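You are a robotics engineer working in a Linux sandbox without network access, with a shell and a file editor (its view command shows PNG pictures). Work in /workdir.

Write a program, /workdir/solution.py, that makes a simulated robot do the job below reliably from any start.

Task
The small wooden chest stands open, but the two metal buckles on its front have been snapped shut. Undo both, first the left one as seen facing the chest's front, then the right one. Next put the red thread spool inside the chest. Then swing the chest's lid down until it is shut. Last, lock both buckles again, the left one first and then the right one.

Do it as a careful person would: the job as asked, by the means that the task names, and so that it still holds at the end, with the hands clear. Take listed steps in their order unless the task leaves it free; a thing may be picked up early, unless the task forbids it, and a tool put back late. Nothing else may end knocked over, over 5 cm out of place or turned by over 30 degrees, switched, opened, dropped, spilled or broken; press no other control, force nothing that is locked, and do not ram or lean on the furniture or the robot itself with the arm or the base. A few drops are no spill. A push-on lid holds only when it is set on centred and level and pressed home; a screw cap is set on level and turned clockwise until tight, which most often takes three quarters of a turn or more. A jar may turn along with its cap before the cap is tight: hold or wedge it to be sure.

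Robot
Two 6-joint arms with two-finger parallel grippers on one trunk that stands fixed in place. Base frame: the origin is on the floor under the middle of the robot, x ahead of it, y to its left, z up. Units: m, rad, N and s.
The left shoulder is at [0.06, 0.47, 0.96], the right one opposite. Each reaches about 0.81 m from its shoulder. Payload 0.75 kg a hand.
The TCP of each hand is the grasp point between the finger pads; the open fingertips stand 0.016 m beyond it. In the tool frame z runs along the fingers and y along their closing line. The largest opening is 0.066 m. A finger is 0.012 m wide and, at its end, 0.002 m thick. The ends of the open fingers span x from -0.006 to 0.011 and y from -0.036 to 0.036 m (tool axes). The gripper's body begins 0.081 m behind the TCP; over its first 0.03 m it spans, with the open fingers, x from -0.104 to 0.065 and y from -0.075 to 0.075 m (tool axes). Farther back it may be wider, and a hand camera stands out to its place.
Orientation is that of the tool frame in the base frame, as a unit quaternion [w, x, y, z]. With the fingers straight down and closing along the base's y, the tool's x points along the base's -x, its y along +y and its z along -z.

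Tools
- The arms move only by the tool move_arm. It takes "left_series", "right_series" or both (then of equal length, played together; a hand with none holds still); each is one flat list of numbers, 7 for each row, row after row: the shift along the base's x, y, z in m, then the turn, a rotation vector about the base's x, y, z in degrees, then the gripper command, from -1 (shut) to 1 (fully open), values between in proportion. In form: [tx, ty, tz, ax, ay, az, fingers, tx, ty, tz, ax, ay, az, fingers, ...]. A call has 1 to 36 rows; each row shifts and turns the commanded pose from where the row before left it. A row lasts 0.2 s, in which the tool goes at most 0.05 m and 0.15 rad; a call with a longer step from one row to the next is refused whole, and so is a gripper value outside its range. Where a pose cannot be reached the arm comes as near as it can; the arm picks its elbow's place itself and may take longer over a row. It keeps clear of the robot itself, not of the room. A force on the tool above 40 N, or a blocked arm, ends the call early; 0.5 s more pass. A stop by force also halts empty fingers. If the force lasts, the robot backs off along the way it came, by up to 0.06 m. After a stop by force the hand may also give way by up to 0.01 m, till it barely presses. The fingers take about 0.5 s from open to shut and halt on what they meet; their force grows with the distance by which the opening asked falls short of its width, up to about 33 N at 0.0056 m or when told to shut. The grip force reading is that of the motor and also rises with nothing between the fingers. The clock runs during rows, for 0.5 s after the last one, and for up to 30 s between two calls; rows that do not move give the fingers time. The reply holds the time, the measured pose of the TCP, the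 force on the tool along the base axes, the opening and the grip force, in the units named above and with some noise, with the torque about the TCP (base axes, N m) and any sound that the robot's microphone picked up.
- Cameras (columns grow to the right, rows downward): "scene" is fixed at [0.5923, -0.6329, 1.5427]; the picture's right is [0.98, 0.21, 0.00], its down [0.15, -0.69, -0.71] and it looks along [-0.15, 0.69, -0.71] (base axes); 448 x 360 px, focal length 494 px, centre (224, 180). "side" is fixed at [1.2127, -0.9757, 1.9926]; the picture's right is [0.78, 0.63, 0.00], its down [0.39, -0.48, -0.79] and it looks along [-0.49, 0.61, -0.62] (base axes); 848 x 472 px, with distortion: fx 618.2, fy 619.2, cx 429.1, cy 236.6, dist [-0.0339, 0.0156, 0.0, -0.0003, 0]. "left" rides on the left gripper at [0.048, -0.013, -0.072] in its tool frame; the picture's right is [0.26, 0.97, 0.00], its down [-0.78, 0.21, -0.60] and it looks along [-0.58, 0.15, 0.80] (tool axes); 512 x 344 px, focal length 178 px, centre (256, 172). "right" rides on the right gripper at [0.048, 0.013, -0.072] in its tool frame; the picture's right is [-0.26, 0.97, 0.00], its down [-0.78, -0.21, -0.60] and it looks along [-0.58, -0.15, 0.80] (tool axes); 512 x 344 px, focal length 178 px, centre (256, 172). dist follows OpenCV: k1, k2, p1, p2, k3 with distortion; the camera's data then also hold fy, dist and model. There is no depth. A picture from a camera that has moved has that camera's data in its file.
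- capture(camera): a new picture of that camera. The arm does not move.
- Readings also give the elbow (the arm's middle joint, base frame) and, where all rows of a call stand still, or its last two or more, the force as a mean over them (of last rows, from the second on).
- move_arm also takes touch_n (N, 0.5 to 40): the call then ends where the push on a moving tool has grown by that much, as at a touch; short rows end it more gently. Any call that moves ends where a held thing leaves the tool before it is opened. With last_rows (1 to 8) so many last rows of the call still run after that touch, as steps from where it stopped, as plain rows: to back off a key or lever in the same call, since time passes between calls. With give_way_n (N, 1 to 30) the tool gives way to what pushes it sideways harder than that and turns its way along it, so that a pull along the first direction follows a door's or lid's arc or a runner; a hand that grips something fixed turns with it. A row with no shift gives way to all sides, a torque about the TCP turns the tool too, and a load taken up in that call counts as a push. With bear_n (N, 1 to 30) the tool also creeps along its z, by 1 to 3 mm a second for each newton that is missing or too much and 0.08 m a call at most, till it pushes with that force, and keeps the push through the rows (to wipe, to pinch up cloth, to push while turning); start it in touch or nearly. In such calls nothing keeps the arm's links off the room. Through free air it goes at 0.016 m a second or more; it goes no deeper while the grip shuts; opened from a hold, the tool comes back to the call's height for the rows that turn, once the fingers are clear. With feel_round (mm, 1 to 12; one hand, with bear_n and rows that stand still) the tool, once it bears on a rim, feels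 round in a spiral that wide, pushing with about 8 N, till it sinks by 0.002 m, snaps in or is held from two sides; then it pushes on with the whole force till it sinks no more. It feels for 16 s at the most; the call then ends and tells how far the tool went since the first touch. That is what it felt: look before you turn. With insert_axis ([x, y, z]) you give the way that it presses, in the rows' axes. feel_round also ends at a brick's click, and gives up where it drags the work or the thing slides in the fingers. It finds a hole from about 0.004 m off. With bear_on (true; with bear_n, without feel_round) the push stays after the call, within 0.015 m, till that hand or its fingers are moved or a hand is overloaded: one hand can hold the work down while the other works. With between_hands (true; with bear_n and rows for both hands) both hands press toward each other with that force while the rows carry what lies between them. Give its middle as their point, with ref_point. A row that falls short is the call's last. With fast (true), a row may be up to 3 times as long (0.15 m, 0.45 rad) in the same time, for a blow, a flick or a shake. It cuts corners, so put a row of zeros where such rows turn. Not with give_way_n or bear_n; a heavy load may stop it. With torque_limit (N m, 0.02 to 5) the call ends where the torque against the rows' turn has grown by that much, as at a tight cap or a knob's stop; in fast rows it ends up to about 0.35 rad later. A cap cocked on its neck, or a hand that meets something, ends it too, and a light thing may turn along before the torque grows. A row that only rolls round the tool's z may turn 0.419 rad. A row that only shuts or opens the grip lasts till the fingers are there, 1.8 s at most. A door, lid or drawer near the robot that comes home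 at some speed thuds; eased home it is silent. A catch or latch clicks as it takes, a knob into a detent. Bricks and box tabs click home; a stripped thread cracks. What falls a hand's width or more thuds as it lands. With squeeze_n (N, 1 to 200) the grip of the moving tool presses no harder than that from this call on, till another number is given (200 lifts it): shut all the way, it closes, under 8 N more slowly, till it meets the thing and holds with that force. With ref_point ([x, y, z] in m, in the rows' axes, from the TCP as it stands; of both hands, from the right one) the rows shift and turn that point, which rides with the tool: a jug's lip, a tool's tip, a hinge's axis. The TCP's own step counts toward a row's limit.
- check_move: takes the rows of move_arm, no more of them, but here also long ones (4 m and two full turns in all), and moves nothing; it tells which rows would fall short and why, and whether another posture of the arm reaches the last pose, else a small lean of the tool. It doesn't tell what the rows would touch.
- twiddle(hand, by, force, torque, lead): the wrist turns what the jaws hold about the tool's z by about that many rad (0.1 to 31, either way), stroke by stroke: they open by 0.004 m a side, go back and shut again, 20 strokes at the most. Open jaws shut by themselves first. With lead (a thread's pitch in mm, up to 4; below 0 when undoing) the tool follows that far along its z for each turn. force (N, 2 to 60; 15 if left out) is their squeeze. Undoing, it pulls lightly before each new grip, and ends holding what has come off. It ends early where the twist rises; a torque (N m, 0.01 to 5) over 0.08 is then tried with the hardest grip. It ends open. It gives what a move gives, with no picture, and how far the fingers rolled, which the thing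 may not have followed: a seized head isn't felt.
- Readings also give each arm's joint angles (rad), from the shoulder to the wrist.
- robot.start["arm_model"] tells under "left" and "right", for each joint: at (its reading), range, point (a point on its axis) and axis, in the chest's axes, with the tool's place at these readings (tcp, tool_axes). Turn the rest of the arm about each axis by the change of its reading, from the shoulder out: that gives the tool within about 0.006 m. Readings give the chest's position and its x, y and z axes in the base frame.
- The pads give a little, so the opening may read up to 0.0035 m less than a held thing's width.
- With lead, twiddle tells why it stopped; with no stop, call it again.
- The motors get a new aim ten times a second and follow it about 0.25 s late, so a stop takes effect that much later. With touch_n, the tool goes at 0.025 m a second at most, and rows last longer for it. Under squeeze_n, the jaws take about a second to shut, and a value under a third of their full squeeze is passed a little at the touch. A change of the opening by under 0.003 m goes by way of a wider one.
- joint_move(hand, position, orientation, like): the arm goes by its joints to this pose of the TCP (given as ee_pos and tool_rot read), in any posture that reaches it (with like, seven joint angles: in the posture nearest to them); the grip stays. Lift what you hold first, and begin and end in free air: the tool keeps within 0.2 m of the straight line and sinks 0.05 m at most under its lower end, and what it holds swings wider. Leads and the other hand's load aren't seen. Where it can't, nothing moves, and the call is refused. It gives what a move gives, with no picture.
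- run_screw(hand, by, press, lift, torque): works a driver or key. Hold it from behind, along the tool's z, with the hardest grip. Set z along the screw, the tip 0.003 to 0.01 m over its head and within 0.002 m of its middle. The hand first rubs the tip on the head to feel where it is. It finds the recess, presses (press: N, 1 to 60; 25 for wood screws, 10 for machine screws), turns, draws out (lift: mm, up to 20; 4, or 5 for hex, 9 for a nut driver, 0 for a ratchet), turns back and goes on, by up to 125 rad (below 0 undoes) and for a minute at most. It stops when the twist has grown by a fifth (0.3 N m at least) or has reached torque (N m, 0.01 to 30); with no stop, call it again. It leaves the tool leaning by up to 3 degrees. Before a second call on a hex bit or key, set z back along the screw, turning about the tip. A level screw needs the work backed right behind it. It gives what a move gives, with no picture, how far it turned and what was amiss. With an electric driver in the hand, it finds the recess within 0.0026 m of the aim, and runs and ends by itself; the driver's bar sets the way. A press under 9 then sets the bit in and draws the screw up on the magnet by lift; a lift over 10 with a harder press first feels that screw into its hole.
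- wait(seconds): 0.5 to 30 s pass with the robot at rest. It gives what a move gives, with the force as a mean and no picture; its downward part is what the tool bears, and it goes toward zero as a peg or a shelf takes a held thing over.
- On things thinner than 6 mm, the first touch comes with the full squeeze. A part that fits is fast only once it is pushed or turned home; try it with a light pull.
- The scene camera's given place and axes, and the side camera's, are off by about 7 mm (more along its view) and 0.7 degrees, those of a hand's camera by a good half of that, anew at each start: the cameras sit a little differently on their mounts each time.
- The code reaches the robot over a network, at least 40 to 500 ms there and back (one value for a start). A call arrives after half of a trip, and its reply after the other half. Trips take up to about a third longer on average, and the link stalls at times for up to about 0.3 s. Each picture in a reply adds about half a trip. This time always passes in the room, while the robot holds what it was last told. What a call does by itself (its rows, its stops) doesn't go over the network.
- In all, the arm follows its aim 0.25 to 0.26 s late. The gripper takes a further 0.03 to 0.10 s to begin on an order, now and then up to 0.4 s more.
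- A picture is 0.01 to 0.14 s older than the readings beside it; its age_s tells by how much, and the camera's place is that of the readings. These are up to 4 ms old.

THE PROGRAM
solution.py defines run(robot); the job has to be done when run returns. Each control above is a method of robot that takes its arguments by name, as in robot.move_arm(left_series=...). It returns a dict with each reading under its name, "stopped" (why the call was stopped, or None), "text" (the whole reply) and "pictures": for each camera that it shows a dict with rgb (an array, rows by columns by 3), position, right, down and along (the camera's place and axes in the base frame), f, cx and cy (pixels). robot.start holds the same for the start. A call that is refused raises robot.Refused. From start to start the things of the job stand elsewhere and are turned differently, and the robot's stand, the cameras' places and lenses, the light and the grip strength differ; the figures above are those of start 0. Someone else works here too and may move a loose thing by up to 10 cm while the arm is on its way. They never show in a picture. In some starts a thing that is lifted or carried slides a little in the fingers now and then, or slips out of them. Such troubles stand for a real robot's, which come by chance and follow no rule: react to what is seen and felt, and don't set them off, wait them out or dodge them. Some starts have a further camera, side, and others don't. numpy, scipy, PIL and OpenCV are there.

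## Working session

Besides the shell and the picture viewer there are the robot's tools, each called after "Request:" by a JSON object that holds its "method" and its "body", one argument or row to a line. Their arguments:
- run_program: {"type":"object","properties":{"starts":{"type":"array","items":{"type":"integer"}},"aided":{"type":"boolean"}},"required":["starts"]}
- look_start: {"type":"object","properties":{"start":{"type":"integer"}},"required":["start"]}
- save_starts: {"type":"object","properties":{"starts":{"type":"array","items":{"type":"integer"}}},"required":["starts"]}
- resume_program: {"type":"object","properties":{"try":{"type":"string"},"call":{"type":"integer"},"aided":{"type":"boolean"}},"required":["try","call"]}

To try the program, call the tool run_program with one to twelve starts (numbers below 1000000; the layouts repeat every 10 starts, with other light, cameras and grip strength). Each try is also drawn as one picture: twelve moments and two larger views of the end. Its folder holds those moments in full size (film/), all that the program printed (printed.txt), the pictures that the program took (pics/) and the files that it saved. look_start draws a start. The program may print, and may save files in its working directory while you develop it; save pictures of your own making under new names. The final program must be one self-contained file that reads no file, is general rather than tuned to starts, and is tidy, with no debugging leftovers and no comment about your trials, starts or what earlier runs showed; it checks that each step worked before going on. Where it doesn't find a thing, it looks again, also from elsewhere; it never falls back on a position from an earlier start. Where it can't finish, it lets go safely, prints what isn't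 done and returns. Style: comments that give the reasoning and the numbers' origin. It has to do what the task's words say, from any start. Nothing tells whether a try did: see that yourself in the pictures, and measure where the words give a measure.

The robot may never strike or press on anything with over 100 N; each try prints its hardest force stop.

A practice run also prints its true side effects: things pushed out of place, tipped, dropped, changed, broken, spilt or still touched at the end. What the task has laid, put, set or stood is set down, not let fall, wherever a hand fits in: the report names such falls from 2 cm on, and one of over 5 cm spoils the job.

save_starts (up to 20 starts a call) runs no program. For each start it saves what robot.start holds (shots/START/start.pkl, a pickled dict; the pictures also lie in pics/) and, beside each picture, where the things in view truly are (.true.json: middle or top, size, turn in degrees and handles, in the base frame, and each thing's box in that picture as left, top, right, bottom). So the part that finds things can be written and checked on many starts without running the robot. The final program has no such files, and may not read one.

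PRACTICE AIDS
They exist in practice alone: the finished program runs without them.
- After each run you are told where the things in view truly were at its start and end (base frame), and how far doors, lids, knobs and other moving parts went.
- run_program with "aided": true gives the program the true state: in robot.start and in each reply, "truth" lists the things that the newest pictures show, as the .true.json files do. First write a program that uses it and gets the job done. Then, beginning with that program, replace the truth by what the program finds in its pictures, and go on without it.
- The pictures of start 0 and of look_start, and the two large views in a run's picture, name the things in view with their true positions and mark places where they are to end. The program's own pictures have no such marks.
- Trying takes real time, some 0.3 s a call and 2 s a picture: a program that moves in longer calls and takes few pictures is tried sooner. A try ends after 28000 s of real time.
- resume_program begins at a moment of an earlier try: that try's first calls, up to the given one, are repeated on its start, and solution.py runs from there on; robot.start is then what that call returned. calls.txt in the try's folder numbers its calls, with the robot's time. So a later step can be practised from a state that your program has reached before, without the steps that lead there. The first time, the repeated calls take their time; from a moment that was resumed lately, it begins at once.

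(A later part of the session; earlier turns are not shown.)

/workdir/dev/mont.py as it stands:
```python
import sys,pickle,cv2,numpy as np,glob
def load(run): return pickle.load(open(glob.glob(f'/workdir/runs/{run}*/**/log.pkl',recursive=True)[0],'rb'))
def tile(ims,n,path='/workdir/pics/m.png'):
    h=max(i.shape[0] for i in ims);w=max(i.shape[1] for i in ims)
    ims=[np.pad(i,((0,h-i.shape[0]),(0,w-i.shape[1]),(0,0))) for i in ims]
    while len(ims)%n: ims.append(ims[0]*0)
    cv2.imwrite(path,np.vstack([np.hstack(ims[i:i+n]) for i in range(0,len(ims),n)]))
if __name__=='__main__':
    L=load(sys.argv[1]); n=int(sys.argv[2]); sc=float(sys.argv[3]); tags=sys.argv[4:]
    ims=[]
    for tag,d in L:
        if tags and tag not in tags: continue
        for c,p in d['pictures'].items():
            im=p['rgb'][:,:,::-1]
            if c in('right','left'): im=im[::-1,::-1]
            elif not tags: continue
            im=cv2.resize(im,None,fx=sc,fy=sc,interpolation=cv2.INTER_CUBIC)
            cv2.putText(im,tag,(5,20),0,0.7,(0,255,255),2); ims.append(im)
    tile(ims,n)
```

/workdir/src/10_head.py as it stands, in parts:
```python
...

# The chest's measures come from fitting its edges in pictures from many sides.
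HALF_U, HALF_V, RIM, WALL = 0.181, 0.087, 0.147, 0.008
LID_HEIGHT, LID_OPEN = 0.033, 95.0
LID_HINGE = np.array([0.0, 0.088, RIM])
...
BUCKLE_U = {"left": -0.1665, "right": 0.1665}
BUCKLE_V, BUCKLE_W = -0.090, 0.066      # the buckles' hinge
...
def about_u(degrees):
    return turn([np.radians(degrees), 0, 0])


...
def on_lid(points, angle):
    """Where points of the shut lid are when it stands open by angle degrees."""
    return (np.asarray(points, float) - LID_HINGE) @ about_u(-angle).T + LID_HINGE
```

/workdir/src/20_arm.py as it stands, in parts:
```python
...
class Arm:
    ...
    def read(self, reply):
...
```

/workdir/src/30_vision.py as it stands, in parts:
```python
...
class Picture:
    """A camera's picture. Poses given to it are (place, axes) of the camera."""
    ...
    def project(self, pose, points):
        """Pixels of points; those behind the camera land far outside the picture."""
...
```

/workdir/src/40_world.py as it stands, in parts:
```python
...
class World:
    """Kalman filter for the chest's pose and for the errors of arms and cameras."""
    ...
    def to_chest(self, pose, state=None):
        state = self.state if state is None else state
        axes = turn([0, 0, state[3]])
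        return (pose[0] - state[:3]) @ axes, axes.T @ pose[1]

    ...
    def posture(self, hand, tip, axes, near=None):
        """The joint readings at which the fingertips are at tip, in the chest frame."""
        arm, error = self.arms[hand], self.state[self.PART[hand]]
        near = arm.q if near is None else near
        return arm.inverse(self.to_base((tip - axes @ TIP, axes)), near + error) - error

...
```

View /workdir/pics/m.png

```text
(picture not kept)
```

View /workdir/start0/pics/000_scene.png

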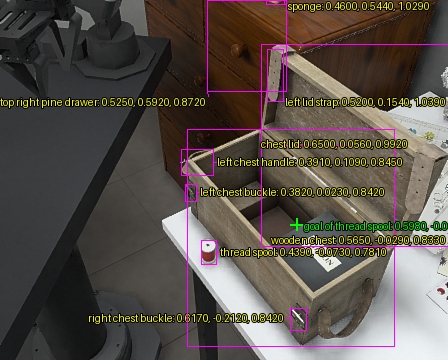

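```bash
cd /workdir; python3 -c "
import json
d=json.load(open('shots/0/pics/000_scene.true.json'))
t=d['things'] if isinstance(d,dict) else d
for x in t: print(x)
"; ls shots/0/pics
```

```text
{'name': 'left chest buckle', 'centre': [0.382, 0.023, 0.842], 'handles': [[0.381, 0.023, 0.846]], 'moves': 'turns', 'axis': [-0.71, 0.71, 0.0], 'pivot': [0.384, 0.025, 0.826], 'now': 170.0, 'shut_open': [170.0, 0.0], 'box': [185, 184, 196, 201]}
{'name': 'right chest buckle', 'centre': [0.617, -0.212, 0.842], 'handles': [[0.617, -0.213, 0.846]], 'moves': 'turns', 'axis': [-0.71, 0.71, 0.0], 'pivot': [0.619, -0.21, 0.826], 'now': 170.0, 'shut_open': [170.0, 0.0], 'box': [290, 308, 306, 330]}
{'name': 'thread spool', 'centre': [0.439, -0.073, 0.781], 'size': [0.028, 0.028, 0.043], 'yaw': -19.0, 'tilt': 0, 'foot_top_z': [0.76, 0.803], 'box': [201, 240, 216, 264]}
{'name': 'wooden chest', 'centre': [0.565, -0.029, 0.833], 'size': [0.362, 0.177, 0.147], 'yaw': -45.0, 'tilt': 0, 'foot_top_z': [0.76, 0.907], 'box': [187, 129, 394, 346]}
{'name': 'chest lid', 'centre': [0.65, 0.056, 0.992], 'handles': [[0.649, 0.056, 1.078]], 'moves': 'turns', 'axis': [-0.71, 0.71, 0.0], 'pivot': [0.627, 0.033, 0.907], 'now': 95.0, 'shut_open': [0.0, 95.0], 'box': [261, 44, 448, 246]}
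{'name': 'sponge', 'centre': [0.46, 0.544, 1.029], 'corners': [[0.513, 0.548, 1.016], [0.436, 0.593, 1.016], [0.406, 0.541, 1.016], [0.483, 0.496, 1.016]], 'top_z': 1.045, 'box': [266, 0, 284, 4]}
{'name': 'water jug', 'centre': [0.346, 0.714, 1.085], 'size': [0.173, 0.12, 0.145], 'yaw': 155.0, 'tilt': 0, 'foot_top_z': [1.013, 1.158], 'handles': [[0.274, 0.748, 1.093]]}
{'name': 'top right pine drawer', 'centre': [0.525, 0.592, 0.872], 'handles': [[0.394, 0.461, 0.899]], 'moves': 'slides', 'axis': [-0.71, -0.71, 0.0], 'now': 0.0, 'shut_open': [0.0, 0.3], 'box': [207, 0, 286, 91]}
{'name': 'left lid strap', 'centre': [0.52, 0.154, 1.039], 'handles': [[0.519, 0.149, 1.004]], 'moves': 'turns', 'axis': [0.71, -0.7, 0.1], 'pivot': [0.52, 0.162, 1.085], 'now': 88.0, 'shut_open': [0.0, -100.0], 'box': [267, 49, 283, 101]}
{'name': 'kettle switch', 'centre': [0.227, 0.881, 1.051], 'handles': [[0.226, 0.876, 1.055]], 'moves': 'turns', 'axis': [0.97, -0.26, 0.0], 'pivot': [0.237, 0.919, 1.051], 'now': 0.0, 'shut_open': [0.0, 14.0]}
{'name': 'left chest handle', 'centre': [0.391, 0.109, 0.845], 'handles': [[0.386, 0.13, 0.844]], 'moves': 'turns', 'axis': [0.71, 0.71, 0.0], 'pivot': [0.436, 0.101, 0.848], 'now': -0.2, 'shut_open': [-50.0, 78.0], 'box': [181, 149, 213, 175]}
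{'name': 'spray bottle trigger', 'centre': [0.582, 0.8, 1.238], 'handles': [[0.576, 0.803, 1.233]], 'moves': 'turns', 'axis': [-0.42, -0.91, 0.0], 'pivot': [0.586, 0.799, 1.261], 'now': -0.0, 'shut_open': [0.0, 20.0]}
000_left.json
000_left.png
000_left.true.json
000_right.json
000_right.png
000_right.true.json
000_scene.json
000_scene.png
000_scene.true.json
000_side.json
000_side.png
000_side.true.json
```

```bash
cd /workdir/dev; cat > z1.py <<'E'
import sys
exec(''.join(open('/workdir/src/'+f).read() for f in ['10_head.py','20_arm.py','30_vision.py','40_world.py']))
from mont import *
L=load(sys.argv[1]); side=sys.argv[2]; tags=sys.argv[3:]
ims=[]
for tag,d in L:
    if tags and tag not in tags: continue
    for c,p in d['pictures'].items():
        P=Picture(p); c0=P.project(d['pose'],[BUCKLE_U[side],BUCKLE_V-0.005,BUCKLE_W+0.003])
        dist=np.linalg.norm(d['pose'][0]-[BUCKLE_U[side],BUCKLE_V,BUCKLE_W])
        half=P.focal[0]*0.042/dist; S=384
        k=2*half/S
        M=np.array([[-k,0,c0[0]+half],[0,-k,c0[1]+half]])
        im=cv2.warpAffine(p['rgb'][:,:,::-1].copy(),M,(S,S),flags=cv2.INTER_CUBIC|cv2.WARP_INVERSE_MAP)
        im=(255*(im/255.)**0.6).astype(np.uint8)
        cv2.putText(im,tag+' %s'%d['truth'].get(side+' chest buckle',{}).get('now'),(5,20),0,0.7,(0,255,255),2); ims.append(im)
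tile(ims,4)
E
python3 z1.py 007 left b c e f g130 g110 g90 g70 g50 h i j
```

```text
(no output)
```

View /workdir/pics/m.png

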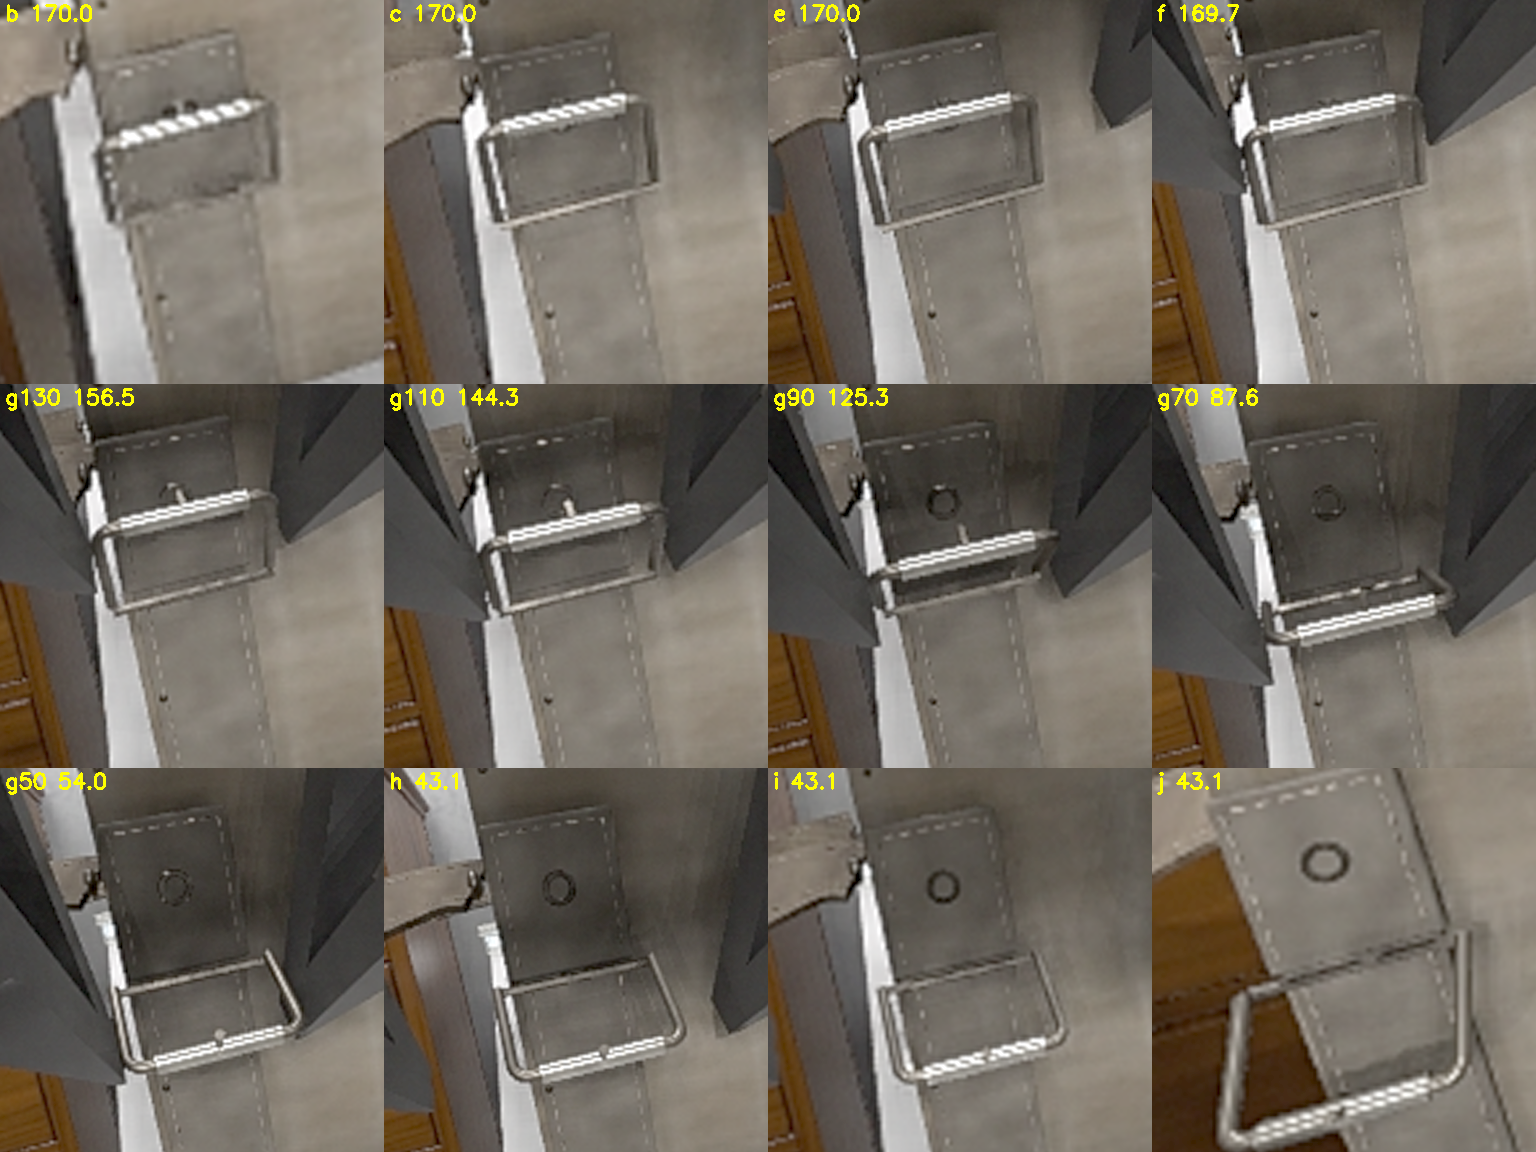

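```bash
cd /workdir/dev; cat > base.py <<'E'
import glob
exec(''.join(open(f).read() for f in sorted(glob.glob('/workdir/src/[0-8]*.py'))))
from mont import *
np.set_printoptions(precision=2,suppress=True,linewidth=160)
E
cat > z2.py <<'E'
import sys
from base import *
L=load(sys.argv[1]); side=sys.argv[2]; tags=sys.argv[3:]
def loop(side,ang,r=0.0205,hv=-0.090,hw=0.066,w=0.0172,off=0):
    a=np.radians(ang+off);u=BUCKLE_U[side];d=np.array([0,-np.sin(a),-np.cos(a)])*r
    h=np.array([u,hv,hw]);e=np.array([w,0,0])
    return np.array([h-e,h-e+d,h+e+d,h+e])
ims=[]
for tag,d in L:
    if tags and tag not in tags: continue
    for c,p in d['pictures'].items():
        P=Picture(p); c0=P.project(d['pose'],[BUCKLE_U[side],BUCKLE_V-0.005,BUCKLE_W+0.003])
        dist=np.linalg.norm(d['pose'][0]-[BUCKLE_U[side],BUCKLE_V,BUCKLE_W])
        half=P.focal[0]*0.042/dist; S=384
        k=2*half/S
        M=np.array([[-k,0,c0[0]+half],[0,-k,c0[1]+half]])
        im=cv2.warpAffine(p['rgb'][:,:,::-1].copy(),M,(S,S),flags=cv2.INTER_CUBIC|cv2.WARP_INVERSE_MAP)
        im=(255*(im/255.)**0.6).astype(np.uint8)
        ang=d['truth'].get(side+' chest buckle',{}).get('now')
        if ang is None: continue
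        px=(P.project(d['pose'],loop(side,ang))-(c0+half))/-k
        cv2.polylines(im,[(px*16).astype(np.int32)],True,(0,0,255),1,cv2.LINE_AA,4)
        print(tag,d['pose'][0]*1000,d['truth'][side+' chest buckle'])
        cv2.putText(im,tag+' %s'%ang,(5,20),0,0.7,(0,255,255),2); ims.append(im)
tile(ims,4)
E
python3 z2.py 007 left a b c e g130 g110 g90 g70 g50 h i j
```

```text
a [ -69.24 -259.43  321.13] {'name': 'left chest buckle', 'centre': [0.382, 0.023, 0.842], 'handles': [[0.381, 0.023, 0.846]], 'moves': 'turns', 'axis': [-0.71, 0.71, 0.0], 'pivot': [0.384, 0.025, 0.826], 'now': 170.0, 'shut_open': [170.0, 0.0]}
b [-182.18 -238.93  196.63] {'name': 'left chest buckle', 'centre': [0.382, 0.023, 0.842], 'handles': [[0.381, 0.023, 0.846]], 'moves': 'turns', 'axis': [-0.71, 0.71, 0.0], 'pivot': [0.384, 0.025, 0.826], 'now': 170.0, 'shut_open': [170.0, 0.0]}
c [-181.2  -218.97  124.65] {'name': 'left chest buckle', 'centre': [0.382, 0.023, 0.842], 'handles': [[0.381, 0.023, 0.846]], 'moves': 'turns', 'axis': [-0.71, 0.71, 0.0], 'pivot': [0.384, 0.025, 0.826], 'now': 170.0, 'shut_open': [170.0, 0.0]}
e [-181.13 -187.3   115.57] {'name': 'left chest buckle', 'centre': [0.382, 0.023, 0.842], 'handles': [[0.381, 0.023, 0.846]], 'moves': 'turns', 'axis': [-0.71, 0.71, 0.0], 'pivot': [0.384, 0.025, 0.826], 'now': 170.0, 'shut_open': [170.0, 0.0]}
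g130 [-180.53 -191.44  113.82] {'name': 'left chest buckle', 'centre': [0.379, 0.021, 0.841], 'handles': [[0.378, 0.02, 0.844]], 'moves': 'turns', 'axis': [-0.71, 0.71, 0.0], 'pivot': [0.384, 0.025, 0.826], 'now': 156.5, 'shut_open': [170.0, 0.0]}
g110 [-180.77 -193.48  108.56] {'name': 'left chest buckle', 'centre': [0.377, 0.019, 0.839], 'handles': [[0.376, 0.017, 0.842]], 'moves': 'turns', 'axis': [-0.71, 0.71, 0.0], 'pivot': [0.384, 0.025, 0.826], 'now': 144.3, 'shut_open': [170.0, 0.0]}
g90 [-180.69 -194.65  103.09] {'name': 'left chest buckle', 'centre': [0.374, 0.016, 0.835], 'handles': [[0.372, 0.014, 0.838]], 'moves': 'turns', 'axis': [-0.71, 0.71, 0.0], 'pivot': [0.384, 0.025, 0.826], 'now': 125.3, 'shut_open': [170.0, 0.0]}
g70 [-180.68 -195.22   95.16] {'name': 'left chest buckle', 'centre': [0.372, 0.014, 0.825], 'handles': [[0.37, 0.011, 0.825]], 'moves': 'turns', 'axis': [-0.71, 0.71, 0.0], 'pivot': [0.384, 0.025, 0.826], 'now': 87.6, 'shut_open': [170.0, 0.0]}
g50 [-180.82 -189.87   89.07] {'name': 'left chest buckle', 'centre': [0.375, 0.017, 0.816], 'handles': [[0.373, 0.015, 0.814]], 'moves': 'turns', 'axis': [-0.71, 0.71, 0.0], 'pivot': [0.384, 0.026, 0.826], 'now': 54.0, 'shut_open': [170.0, 0.0]}
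h [-181.47 -186.99   86.12] {'name': 'left chest buckle', 'centre': [0.377, 0.019, 0.814], 'handles': [[0.375, 0.017, 0.811]], 'moves': 'turns', 'axis': [-0.7, 0.71, 0.0], 'pivot': [0.385, 0.027, 0.826], 'now': 43.1, 'shut_open': [170.0, 0.0]}
i [-181.1  -220.19  109.08] {'name': 'left chest buckle', 'centre': [0.377, 0.019, 0.814], 'handles': [[0.375, 0.017, 0.811]], 'moves': 'turns', 'axis': [-0.7, 0.71, 0.0], 'pivot': [0.385, 0.027, 0.826], 'now': 43.1, 'shut_open': [170.0, 0.0]}
j [ -92.78 -218.58  149.77] {'name': 'left chest buckle', 'centre': [0.377, 0.019, 0.814], 'handles': [[0.375, 0.017, 0.811]], 'moves': 'turns', 'axis': [-0.7, 0.71, 0.0], 'pivot': [0.385, 0.027, 0.826], 'now': 43.1, 'shut_open': [170.0, 0.0]}
```

View /workdir/pics/m.png

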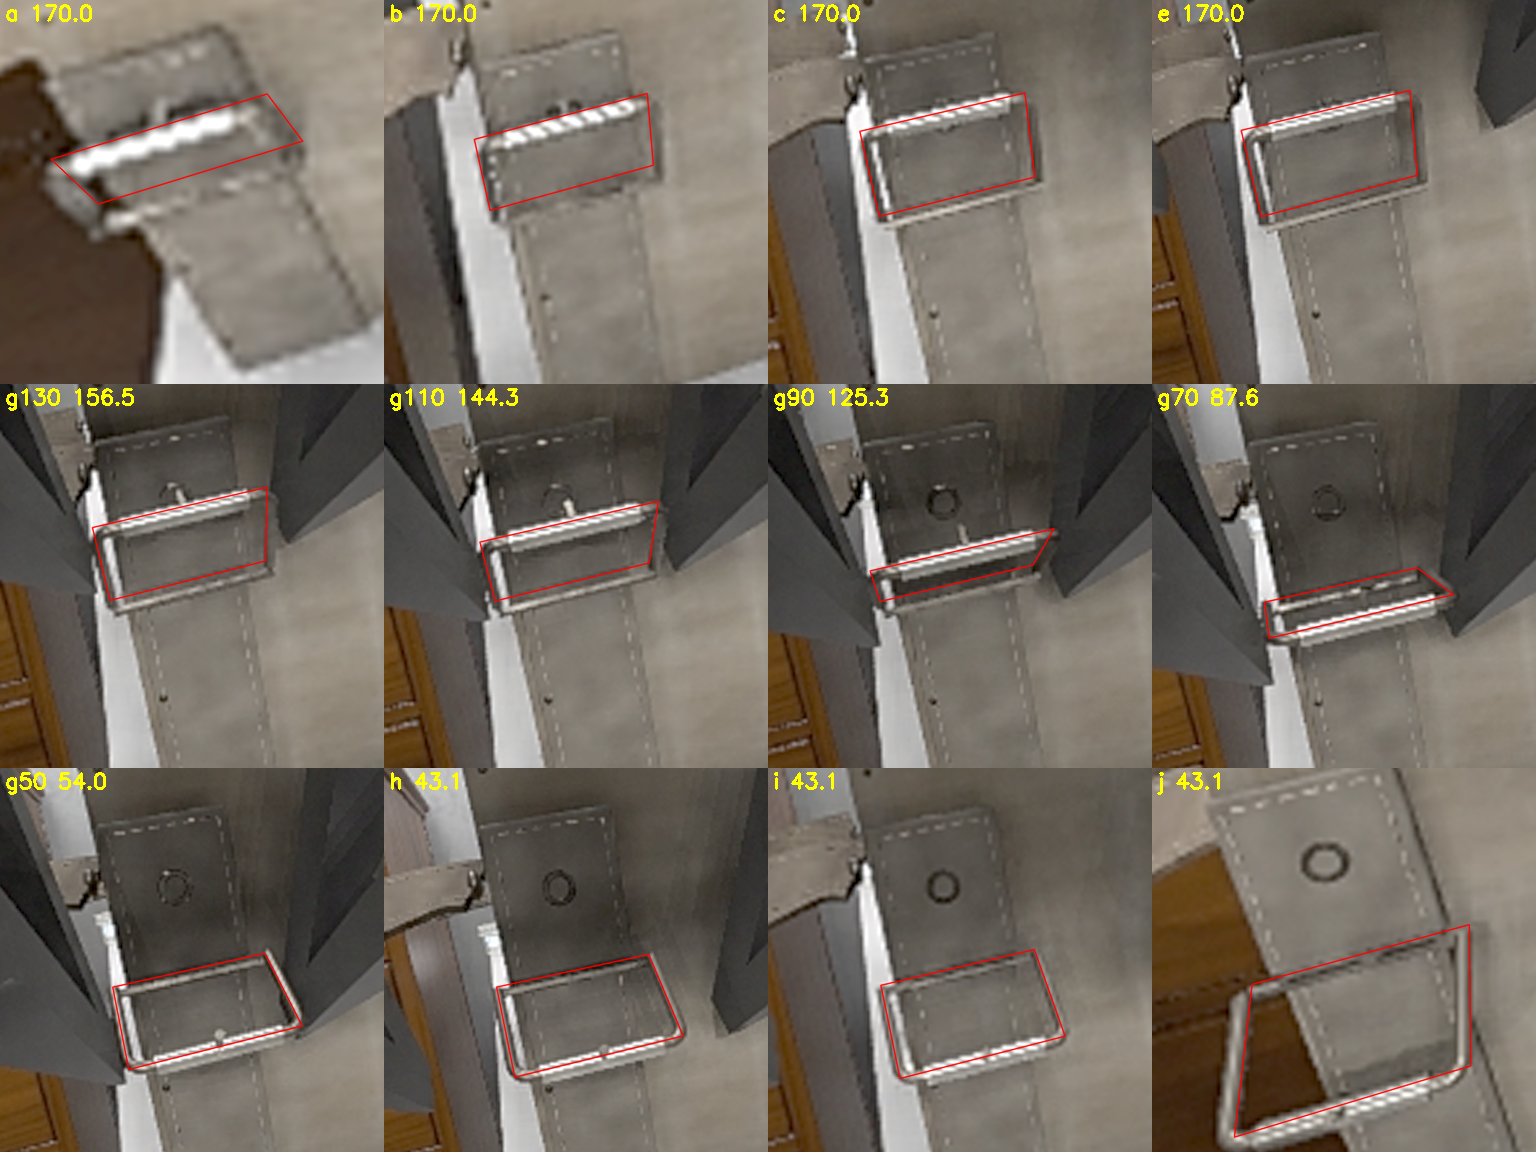

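```bash
cd /workdir/dev; cat > z3.py <<'E'
from base import *
from scipy.optimize import least_squares
L=dict(load('007'))
picks={'b':[(116,222),(100,150),(270,97),(274,180)],'c':[(117,224),(96,137),(263,94),(273,183)],'e':[(116,228),(96,137),(262,94),(272,183)],
'g70':[(116,222),(120,258),(300,213),(270,186)],'h':[(114,222),(132,314),(300,272),(268,190)],'j':[(88,228),(72,380),(310,312),(313,163)],'a':[(95,232),(50,172),(265,105),(297,160)],
'g90':[(120,226),(104,196),(288,150),(274,186)],'g110':[(116,230),(98,168),(276,122),(272,186)],'i':[(116,222),(134,314),(298,270),(266,184)]}
def res(x,show=False):
    out=[]
    for t,pk in picks.items():
        d=L[t];P=Picture(d['pictures']['right']);side='left'
        c0=P.project(d['pose'],[BUCKLE_U[side],BUCKLE_V-0.005,BUCKLE_W+0.003])
        dist=np.linalg.norm(d['pose'][0]-[BUCKLE_U[side],BUCKLE_V,BUCKLE_W]);half=P.focal[0]*0.042/dist;k=2*half/384
        a=np.radians(d['truth']['left chest buckle']['now'])
        al=np.array([0,-np.sin(a),-np.cos(a)]);pe=np.array([0,np.cos(a),-np.sin(a)])
        h=x[:3];e=np.array([x[3],0,0]);b=h+x[4]*al+x[5]*pe;tp=h+x[6]*al+x[7]*pe
        px=(P.project(d['pose'],np.array([b-e,tp-e,tp+e,b+e])/1000)-(c0+half))/-k
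        r=(px-pk)/4.57
        if show: print(t,r.ravel())
        out+=list(r.ravel()*(0.3 if t=='a' else 1))
    return out
s=least_squares(res,[-166.5,-90,66,17,0,0,20,0]);print(s.x);res(s.x,True)
E
python3 z3.py
```

```text
[-166.33  -93.23   66.2    16.83   -0.36    0.8    19.97    0.12]
b [-0.99  0.54 -1.05  0.11 -0.62  1.66  0.05 -0.25]
c [-0.42  0.16 -0.17 -0.05 -0.55  0.89 -0.39  0.38]
e [-0.59 -0.43 -0.73 -0.19  0.18  0.34 -0.17  0.14]
g70 [-0.06  0.3   0.07 -0.04  1.29  0.13 -0.35  0.58]
h [ 0.22 -0.25  0.34 -0.57  0.71 -0.52 -0.17 -0.44]
j [ 1.6  -0.31  0.44  0.56  0.23 -0.3  -0.26  0.8 ]
a [ 0.55 -0.94  0.16  1.6  -0.08  2.03  0.7   1.05]
g90 [-0.99 -0.23  0.34 -0.99  0.56 -0.27 -0.98  0.37]
g110 [-0.25 -1.01  0.3  -1.05  0.64 -0.05 -0.39  0.1 ]
i [-0.09 -0.39  0.2  -0.11  0.42  0.23  0.48  0.11]
```

```bash
cd /workdir/dev; cat >> base.py <<'E'
import json
class FakeRobot:
    def __init__(s,n): s.start=pickle.load(open(f'/workdir/shots/{n}/start.pkl','rb'))
def things(n):
    out={}
    for f in glob.glob(f'/workdir/shots/{n}/pics/*.true.json'):
        d=json.load(open(f)); d=d['things'] if isinstance(d,dict) else d
        out.update({x['name']:x for x in d})
    return out
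def fake_world(n,known=True):
    W=World(FakeRobot(n));T=things(n)
    if known: W.state[:4]=[*T['wooden chest']['centre'][:2],0.76,np.radians(T['wooden chest']['yaw'])]
    return W,T
E
cat > z4.py <<'E'
from base import *
np.set_printoptions(precision=3)
for n in range(10):
    W,T=fake_world(n)
    c=lambda p: W.to_chest((np.array(p),np.eye(3)))[0]
    print(n,W.state[:4],{k:c(T[k]['handles'][0] if 'handles' in T[k] else T[k]['centre']) for k in ('top right pine drawer','sponge','thread spool','left lid strap') if k in T}, c(T['left lid strap']['pivot']),T['left lid strap']['now'],T['chest lid']['now'])
    print('   shoulders',c([0.06,0.47,0.96]),c([0.06,-0.47,0.96]))
print(W.arms['left'].limits,W.arms['right'].limits)
print(sorted(T))
E
python3 z4.py
```

```text
0 [ 0.565 -0.029  0.76  -0.785] {'top right pine drawer': array([-0.467,  0.226,  0.139]), 'sponge': array([-0.479,  0.331,  0.269]), 'thread spool': array([-0.058, -0.12 ,  0.021]), 'left lid strap': array([-0.158,  0.093,  0.244])} [-0.167  0.103  0.325] 88.0 95.0
   shoulders [-0.71  -0.004  0.2  ] [-0.045 -0.669  0.2  ]
1 [ 0.601  0.007  0.76  -0.785] {'top right pine drawer': array([-0.467,  0.224,  0.139]), 'sponge': array([-0.48 ,  0.33 ,  0.269]), 'thread spool': array([ 0.046, -0.136,  0.021]), 'left lid strap': array([-0.158,  0.093,  0.244])} [-0.167  0.102  0.325] 88.0 95.0
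   shoulders [-0.71  -0.055  0.2  ] [-0.045 -0.72   0.2  ]
2 [ 0.598  0.012  0.76  -0.785] {'top right pine drawer': array([-0.462,  0.173,  0.139]), 'sponge': array([-0.475,  0.279,  0.269]), 'thread spool': array([ 0.008, -0.12 ,  0.021]), 'left lid strap': array([-0.158,  0.093,  0.244])} [-0.166  0.103  0.325] 88.0 95.0
   shoulders [-0.704 -0.057  0.2  ] [-0.04  -0.721  0.2  ]
3 [ 0.532  0.081  0.76  -0.768] {'thread spool': array([-0.05 , -0.177,  0.021]), 'left lid strap': array([-0.158,  0.092,  0.244])} [-0.167  0.102  0.325] 88.0 95.0
   shoulders [-0.61  -0.048  0.2  ] [ 0.043 -0.724  0.2  ]
4 [ 0.601  0.007  0.76  -0.785] {'top right pine drawer': array([-0.467,  0.224,  0.139]), 'sponge': array([-0.48 ,  0.33 ,  0.269]), 'thread spool': array([-0.057, -0.126,  0.021]), 'left lid strap': array([-0.158,  0.093,  0.244])} [-0.167  0.102  0.325] 88.0 95.0
   shoulders [-0.71  -0.055  0.2  ] [-0.045 -0.72   0.2  ]
5 [ 0.565 -0.029  0.76  -0.785] {'top right pine drawer': array([-0.467,  0.226,  0.139]), 'sponge': array([-0.479,  0.331,  0.269]), 'thread spool': array([-0.125, -0.129,  0.021]), 'left lid strap': array([-0.158,  0.093,  0.244])} [-0.167  0.103  0.325] 88.0 95.0
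   shoulders [-0.71  -0.004  0.2  ] [-0.045 -0.669  0.2  ]
6 [ 0.565 -0.029  0.76  -0.785] {'top right pine drawer': array([-0.467,  0.226,  0.139]), 'sponge': array([-0.479,  0.331,  0.269]), 'thread spool': array([ 0.056, -0.122,  0.021]), 'left lid strap': array([-0.158,  0.093,  0.244])} [-0.167  0.103  0.325] 88.0 95.0
   shoulders [-0.71  -0.004  0.2  ] [-0.045 -0.669  0.2  ]
7 [ 0.565 -0.029  0.76  -0.785] {'top right pine drawer': array([-0.467,  0.226,  0.139]), 'sponge': array([-0.479,  0.331,  0.269]), 'thread spool': array([ 0.115, -0.134,  0.021]), 'left lid strap': array([-0.158,  0.093,  0.244])} [-0.167  0.103  0.325] 88.0 95.0
   shoulders [-0.71  -0.004  0.2  ] [-0.045 -0.669  0.2  ]
8 [ 0.495  0.042  0.76  -0.785] {'thread spool': array([-0.034, -0.129,  0.021]), 'left lid strap': array([-0.158,  0.092,  0.244])} [-0.167  0.102  0.325] 88.0 95.0
   shoulders [-0.61  -0.005  0.2  ] [ 0.054 -0.67   0.2  ]
9 [ 0.565 -0.028  0.76  -0.785] {'top right pine drawer': array([-0.467,  0.224,  0.139]), 'sponge': array([-0.48 ,  0.33 ,  0.269]), 'thread spool': array([-0.073, -0.134,  0.021]), 'left lid strap': array([-0.158,  0.093,  0.244])} [-0.166  0.103  0.325] 88.0 95.0
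   shoulders [-0.709 -0.005  0.2  ] [-0.045 -0.67   0.2  ]
[[-3.054  3.054]
 [-1.815  1.222]
 [ 0.035  3.107]
 [-3.054  3.054]
 [-1.833  2.199]
 [-3.054  3.054]] [[-3.054  3.054]
 [-1.815  1.222]
 [ 0.035  3.107]
 [-3.054  3.054]
 [-1.833  2.199]
 [-3.054  3.054]]
['chest lid', 'kettle switch', 'left chest buckle', 'left lid strap', 'right chest buckle', 'sponge', 'spray bottle', 'spray bottle trigger', 'thread spool', 'top right pine drawer', 'water jug', 'wooden chest']
```

View /workdir/shots/0/pics/000_side.png

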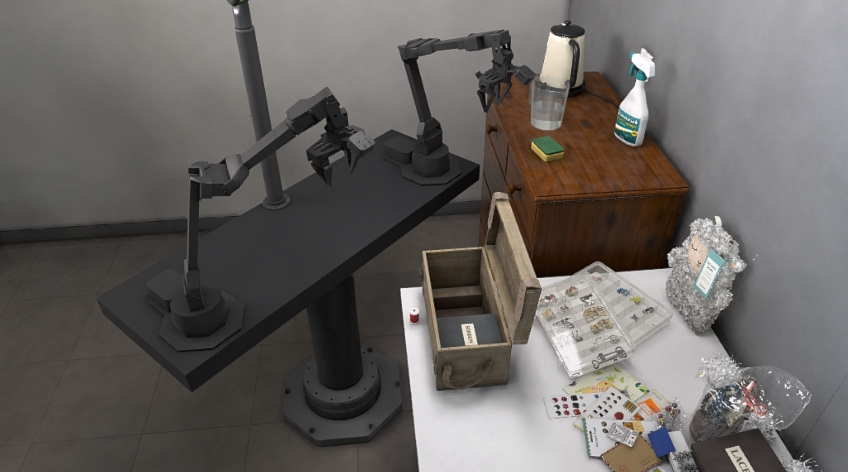

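```bash
cd /workdir/dev; cat > z5.py <<'E'
from base import *
def lidpose(ang,s,a,r=0.07):
    a=np.radians(a);z=np.array([np.cos(a),np.sin(a),0]);y=np.array([0,0,s]);x=np.cross(y,z)
    return on_lid([-HALF_U+0.008,LID_HINGE[1]-r,RIM+LID_HEIGHT/2],ang),about_u(-ang)@np.c_[x,y,z]
for n in (0,1,3,8):
    W,T=fake_world(n)
    for s in (1,-1):
      for a in (0,25,45):
        print(n,s,a)
        q=np.array([-0.7,-0.3,1.8,0,0.8,0 if s>0 else 3.0])
        for ang in (95,70,45,20,0):
            try:
                q=W.posture('left',*lidpose(ang,s,a),near=q);print('   ',ang,q)
            except Failed as e: print('   ',ang,'no')
E
python3 z5.py | head -150
```

```text
0 1 0
    95 [ 0.44  0.36  2.14  2.72  0.98 -2.81]
    70 no
    45 no
    20 no
    0 no
0 1 25
    95 [ 0.44  0.2   1.98  1.96  0.38 -2.06]
    70 no
    45 no
    20 no
    0 no
0 1 45
    95 [ 0.46  0.23  1.71  0.59  0.53 -0.7 ]
    70 [ 0.71  0.18  1.8  -0.53  0.38  0.19]
    45 [ 0.93  0.26  1.86 -1.41  0.65  0.86]
    20 [ 1.07  0.45  1.88 -1.76  1.02  0.99]
    0 [ 1.11  0.65  1.85 -1.94  1.3   0.98]
0 -1 0
    95 [0.44 0.38 2.14 2.73 0.99 0.32]
    70 [ 0.53  0.35  2.18  2.83  0.98 -0.17]
    45 [ 0.61  0.37  2.2   2.93  1.01 -0.67]
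    20 no
    0 no
0 -1 25
    95 [0.44 0.21 2.   2.01 0.39 1.03]
    70 no
    45 no
    20 no
    0 no
0 -1 45
    95 [0.46 0.23 1.73 0.61 0.52 2.42]
    70 no
    45 no
    20 no
    0 no
1 1 0
    95 [ 0.31  0.41  2.06  2.56  0.98 -2.7 ]
    70 no
    45 no
    20 no
    0 no
1 1 25
    95 [ 0.32  0.26  1.9   1.76  0.47 -1.92]
    70 no
    45 no
    20 no
    0 no
1 1 45
    95 [ 0.35  0.29  1.62  0.66  0.62 -0.83]
    70 [ 0.58  0.2   1.77 -0.28  0.34 -0.14]
    45 [ 0.8   0.25  1.88 -1.46  0.54  0.84]
    20 [ 0.94  0.42  1.93 -1.88  0.94  1.04]
    0 [ 0.99  0.62  1.91 -2.06  1.25  1.04]
1 -1 0
    95 [0.31 0.42 2.06 2.56 0.99 0.43]
    70 [ 0.39  0.39  2.11  2.65  0.98 -0.06]
    45 [ 0.46  0.39  2.15  2.76  1.01 -0.57]
    20 [ 0.52  0.44  2.17  2.84  1.07 -1.07]
    0 [ 0.55  0.51  2.18  2.88  1.13 -1.46]
1 -1 25
    95 [0.31 0.26 1.91 1.8  0.47 1.18]
    70 [0.49 0.19 2.02 2.64 0.27 0.05]
    45 no
    20 no
    0 no
1 -1 45
    95 [0.35 0.28 1.65 0.68 0.6  2.29]
    70 [ 0.57  0.2   1.79 -0.28  0.32  3.  ]
    45 no
    20 no
    0 no
3 1 0
    95 [ 0.14  0.22  2.4   2.45  1.16 -2.74]
    70 no
    45 no
    20 no
    0 no
3 1 25
    95 [ 0.16  0.01  2.25  1.82  0.6  -2.07]
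    70 no
    45 no
    20 no
    0 no
3 1 45
    95 [ 0.23  0.01  2.01  0.82  0.61 -1.08]
    70 [ 0.51 -0.1   2.15 -0.23  0.25 -0.21]
    45 [ 0.81 -0.03  2.27 -1.62  0.56  1.04]
    20 [ 1.01  0.2   2.31 -1.91  1.04  1.21]
    0 [ 1.07  0.46  2.3  -2.03  1.4   1.23]
3 -1 0
    95 [0.15 0.24 2.41 2.46 1.18 0.39]
    70 [ 0.24  0.2   2.46  2.56  1.16 -0.09]
    45 [ 0.34  0.21  2.51  2.68  1.19 -0.61]
    20 [ 0.43  0.29  2.54  2.78  1.28 -1.11]
    0 [ 0.47  0.38  2.54  2.83  1.36 -1.51]
3 -1 25
    95 [0.16 0.02 2.26 1.84 0.6  1.03]
    70 [ 0.38 -0.07  2.38  2.55  0.38  0.08]
    45 no
    20 no
    0 no
3 -1 45
    95 [0.22 0.01 2.03 0.84 0.6  2.04]
    70 [ 0.5  -0.1   2.17 -0.22  0.23  2.92]
    45 no
    20 no
    0 no
8 1 0
    95 [ 0.3   0.18  2.49  2.61  1.15 -2.82]
    70 no
    45 no
    20 no
    0 no
8 1 25
    95 [ 0.31 -0.05  2.33  1.98  0.5  -2.16]
    70 no
    45 no
    20 no
    0 no
8 1 45
    95 [ 0.36 -0.05  2.08  0.77  0.52 -0.95]
    70 [ 0.68 -0.12  2.18 -0.59  0.3   0.24]
    45 [ 0.97 -0.02  2.25 -1.53  0.67  1.04]
    20 [ 1.16  0.23  2.26 -1.78  1.11  1.17]
    0 [ 1.22  0.49  2.23 -1.9   1.43  1.17]
8 -1 0
    95 [0.31 0.2  2.49 2.62 1.17 0.31]
    70 [ 0.42  0.16  2.53  2.74  1.16 -0.18]
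    45 [ 0.53  0.19  2.56  2.87  1.19 -0.68]
    20 [ 0.63  0.27  2.58  2.98  1.28 -1.18]
    0 no
8 -1 25
    95 [ 0.31 -0.05  2.34  2.01  0.52  0.94]
    70 [ 0.56 -0.11  2.43  2.97  0.34 -0.24]
    45 no
    20 no
    0 no
8 -1 45
    95 [ 0.36 -0.05  2.1   0.79  0.51  2.16]
    70 no
    45 no
    20 no
    0 no
```

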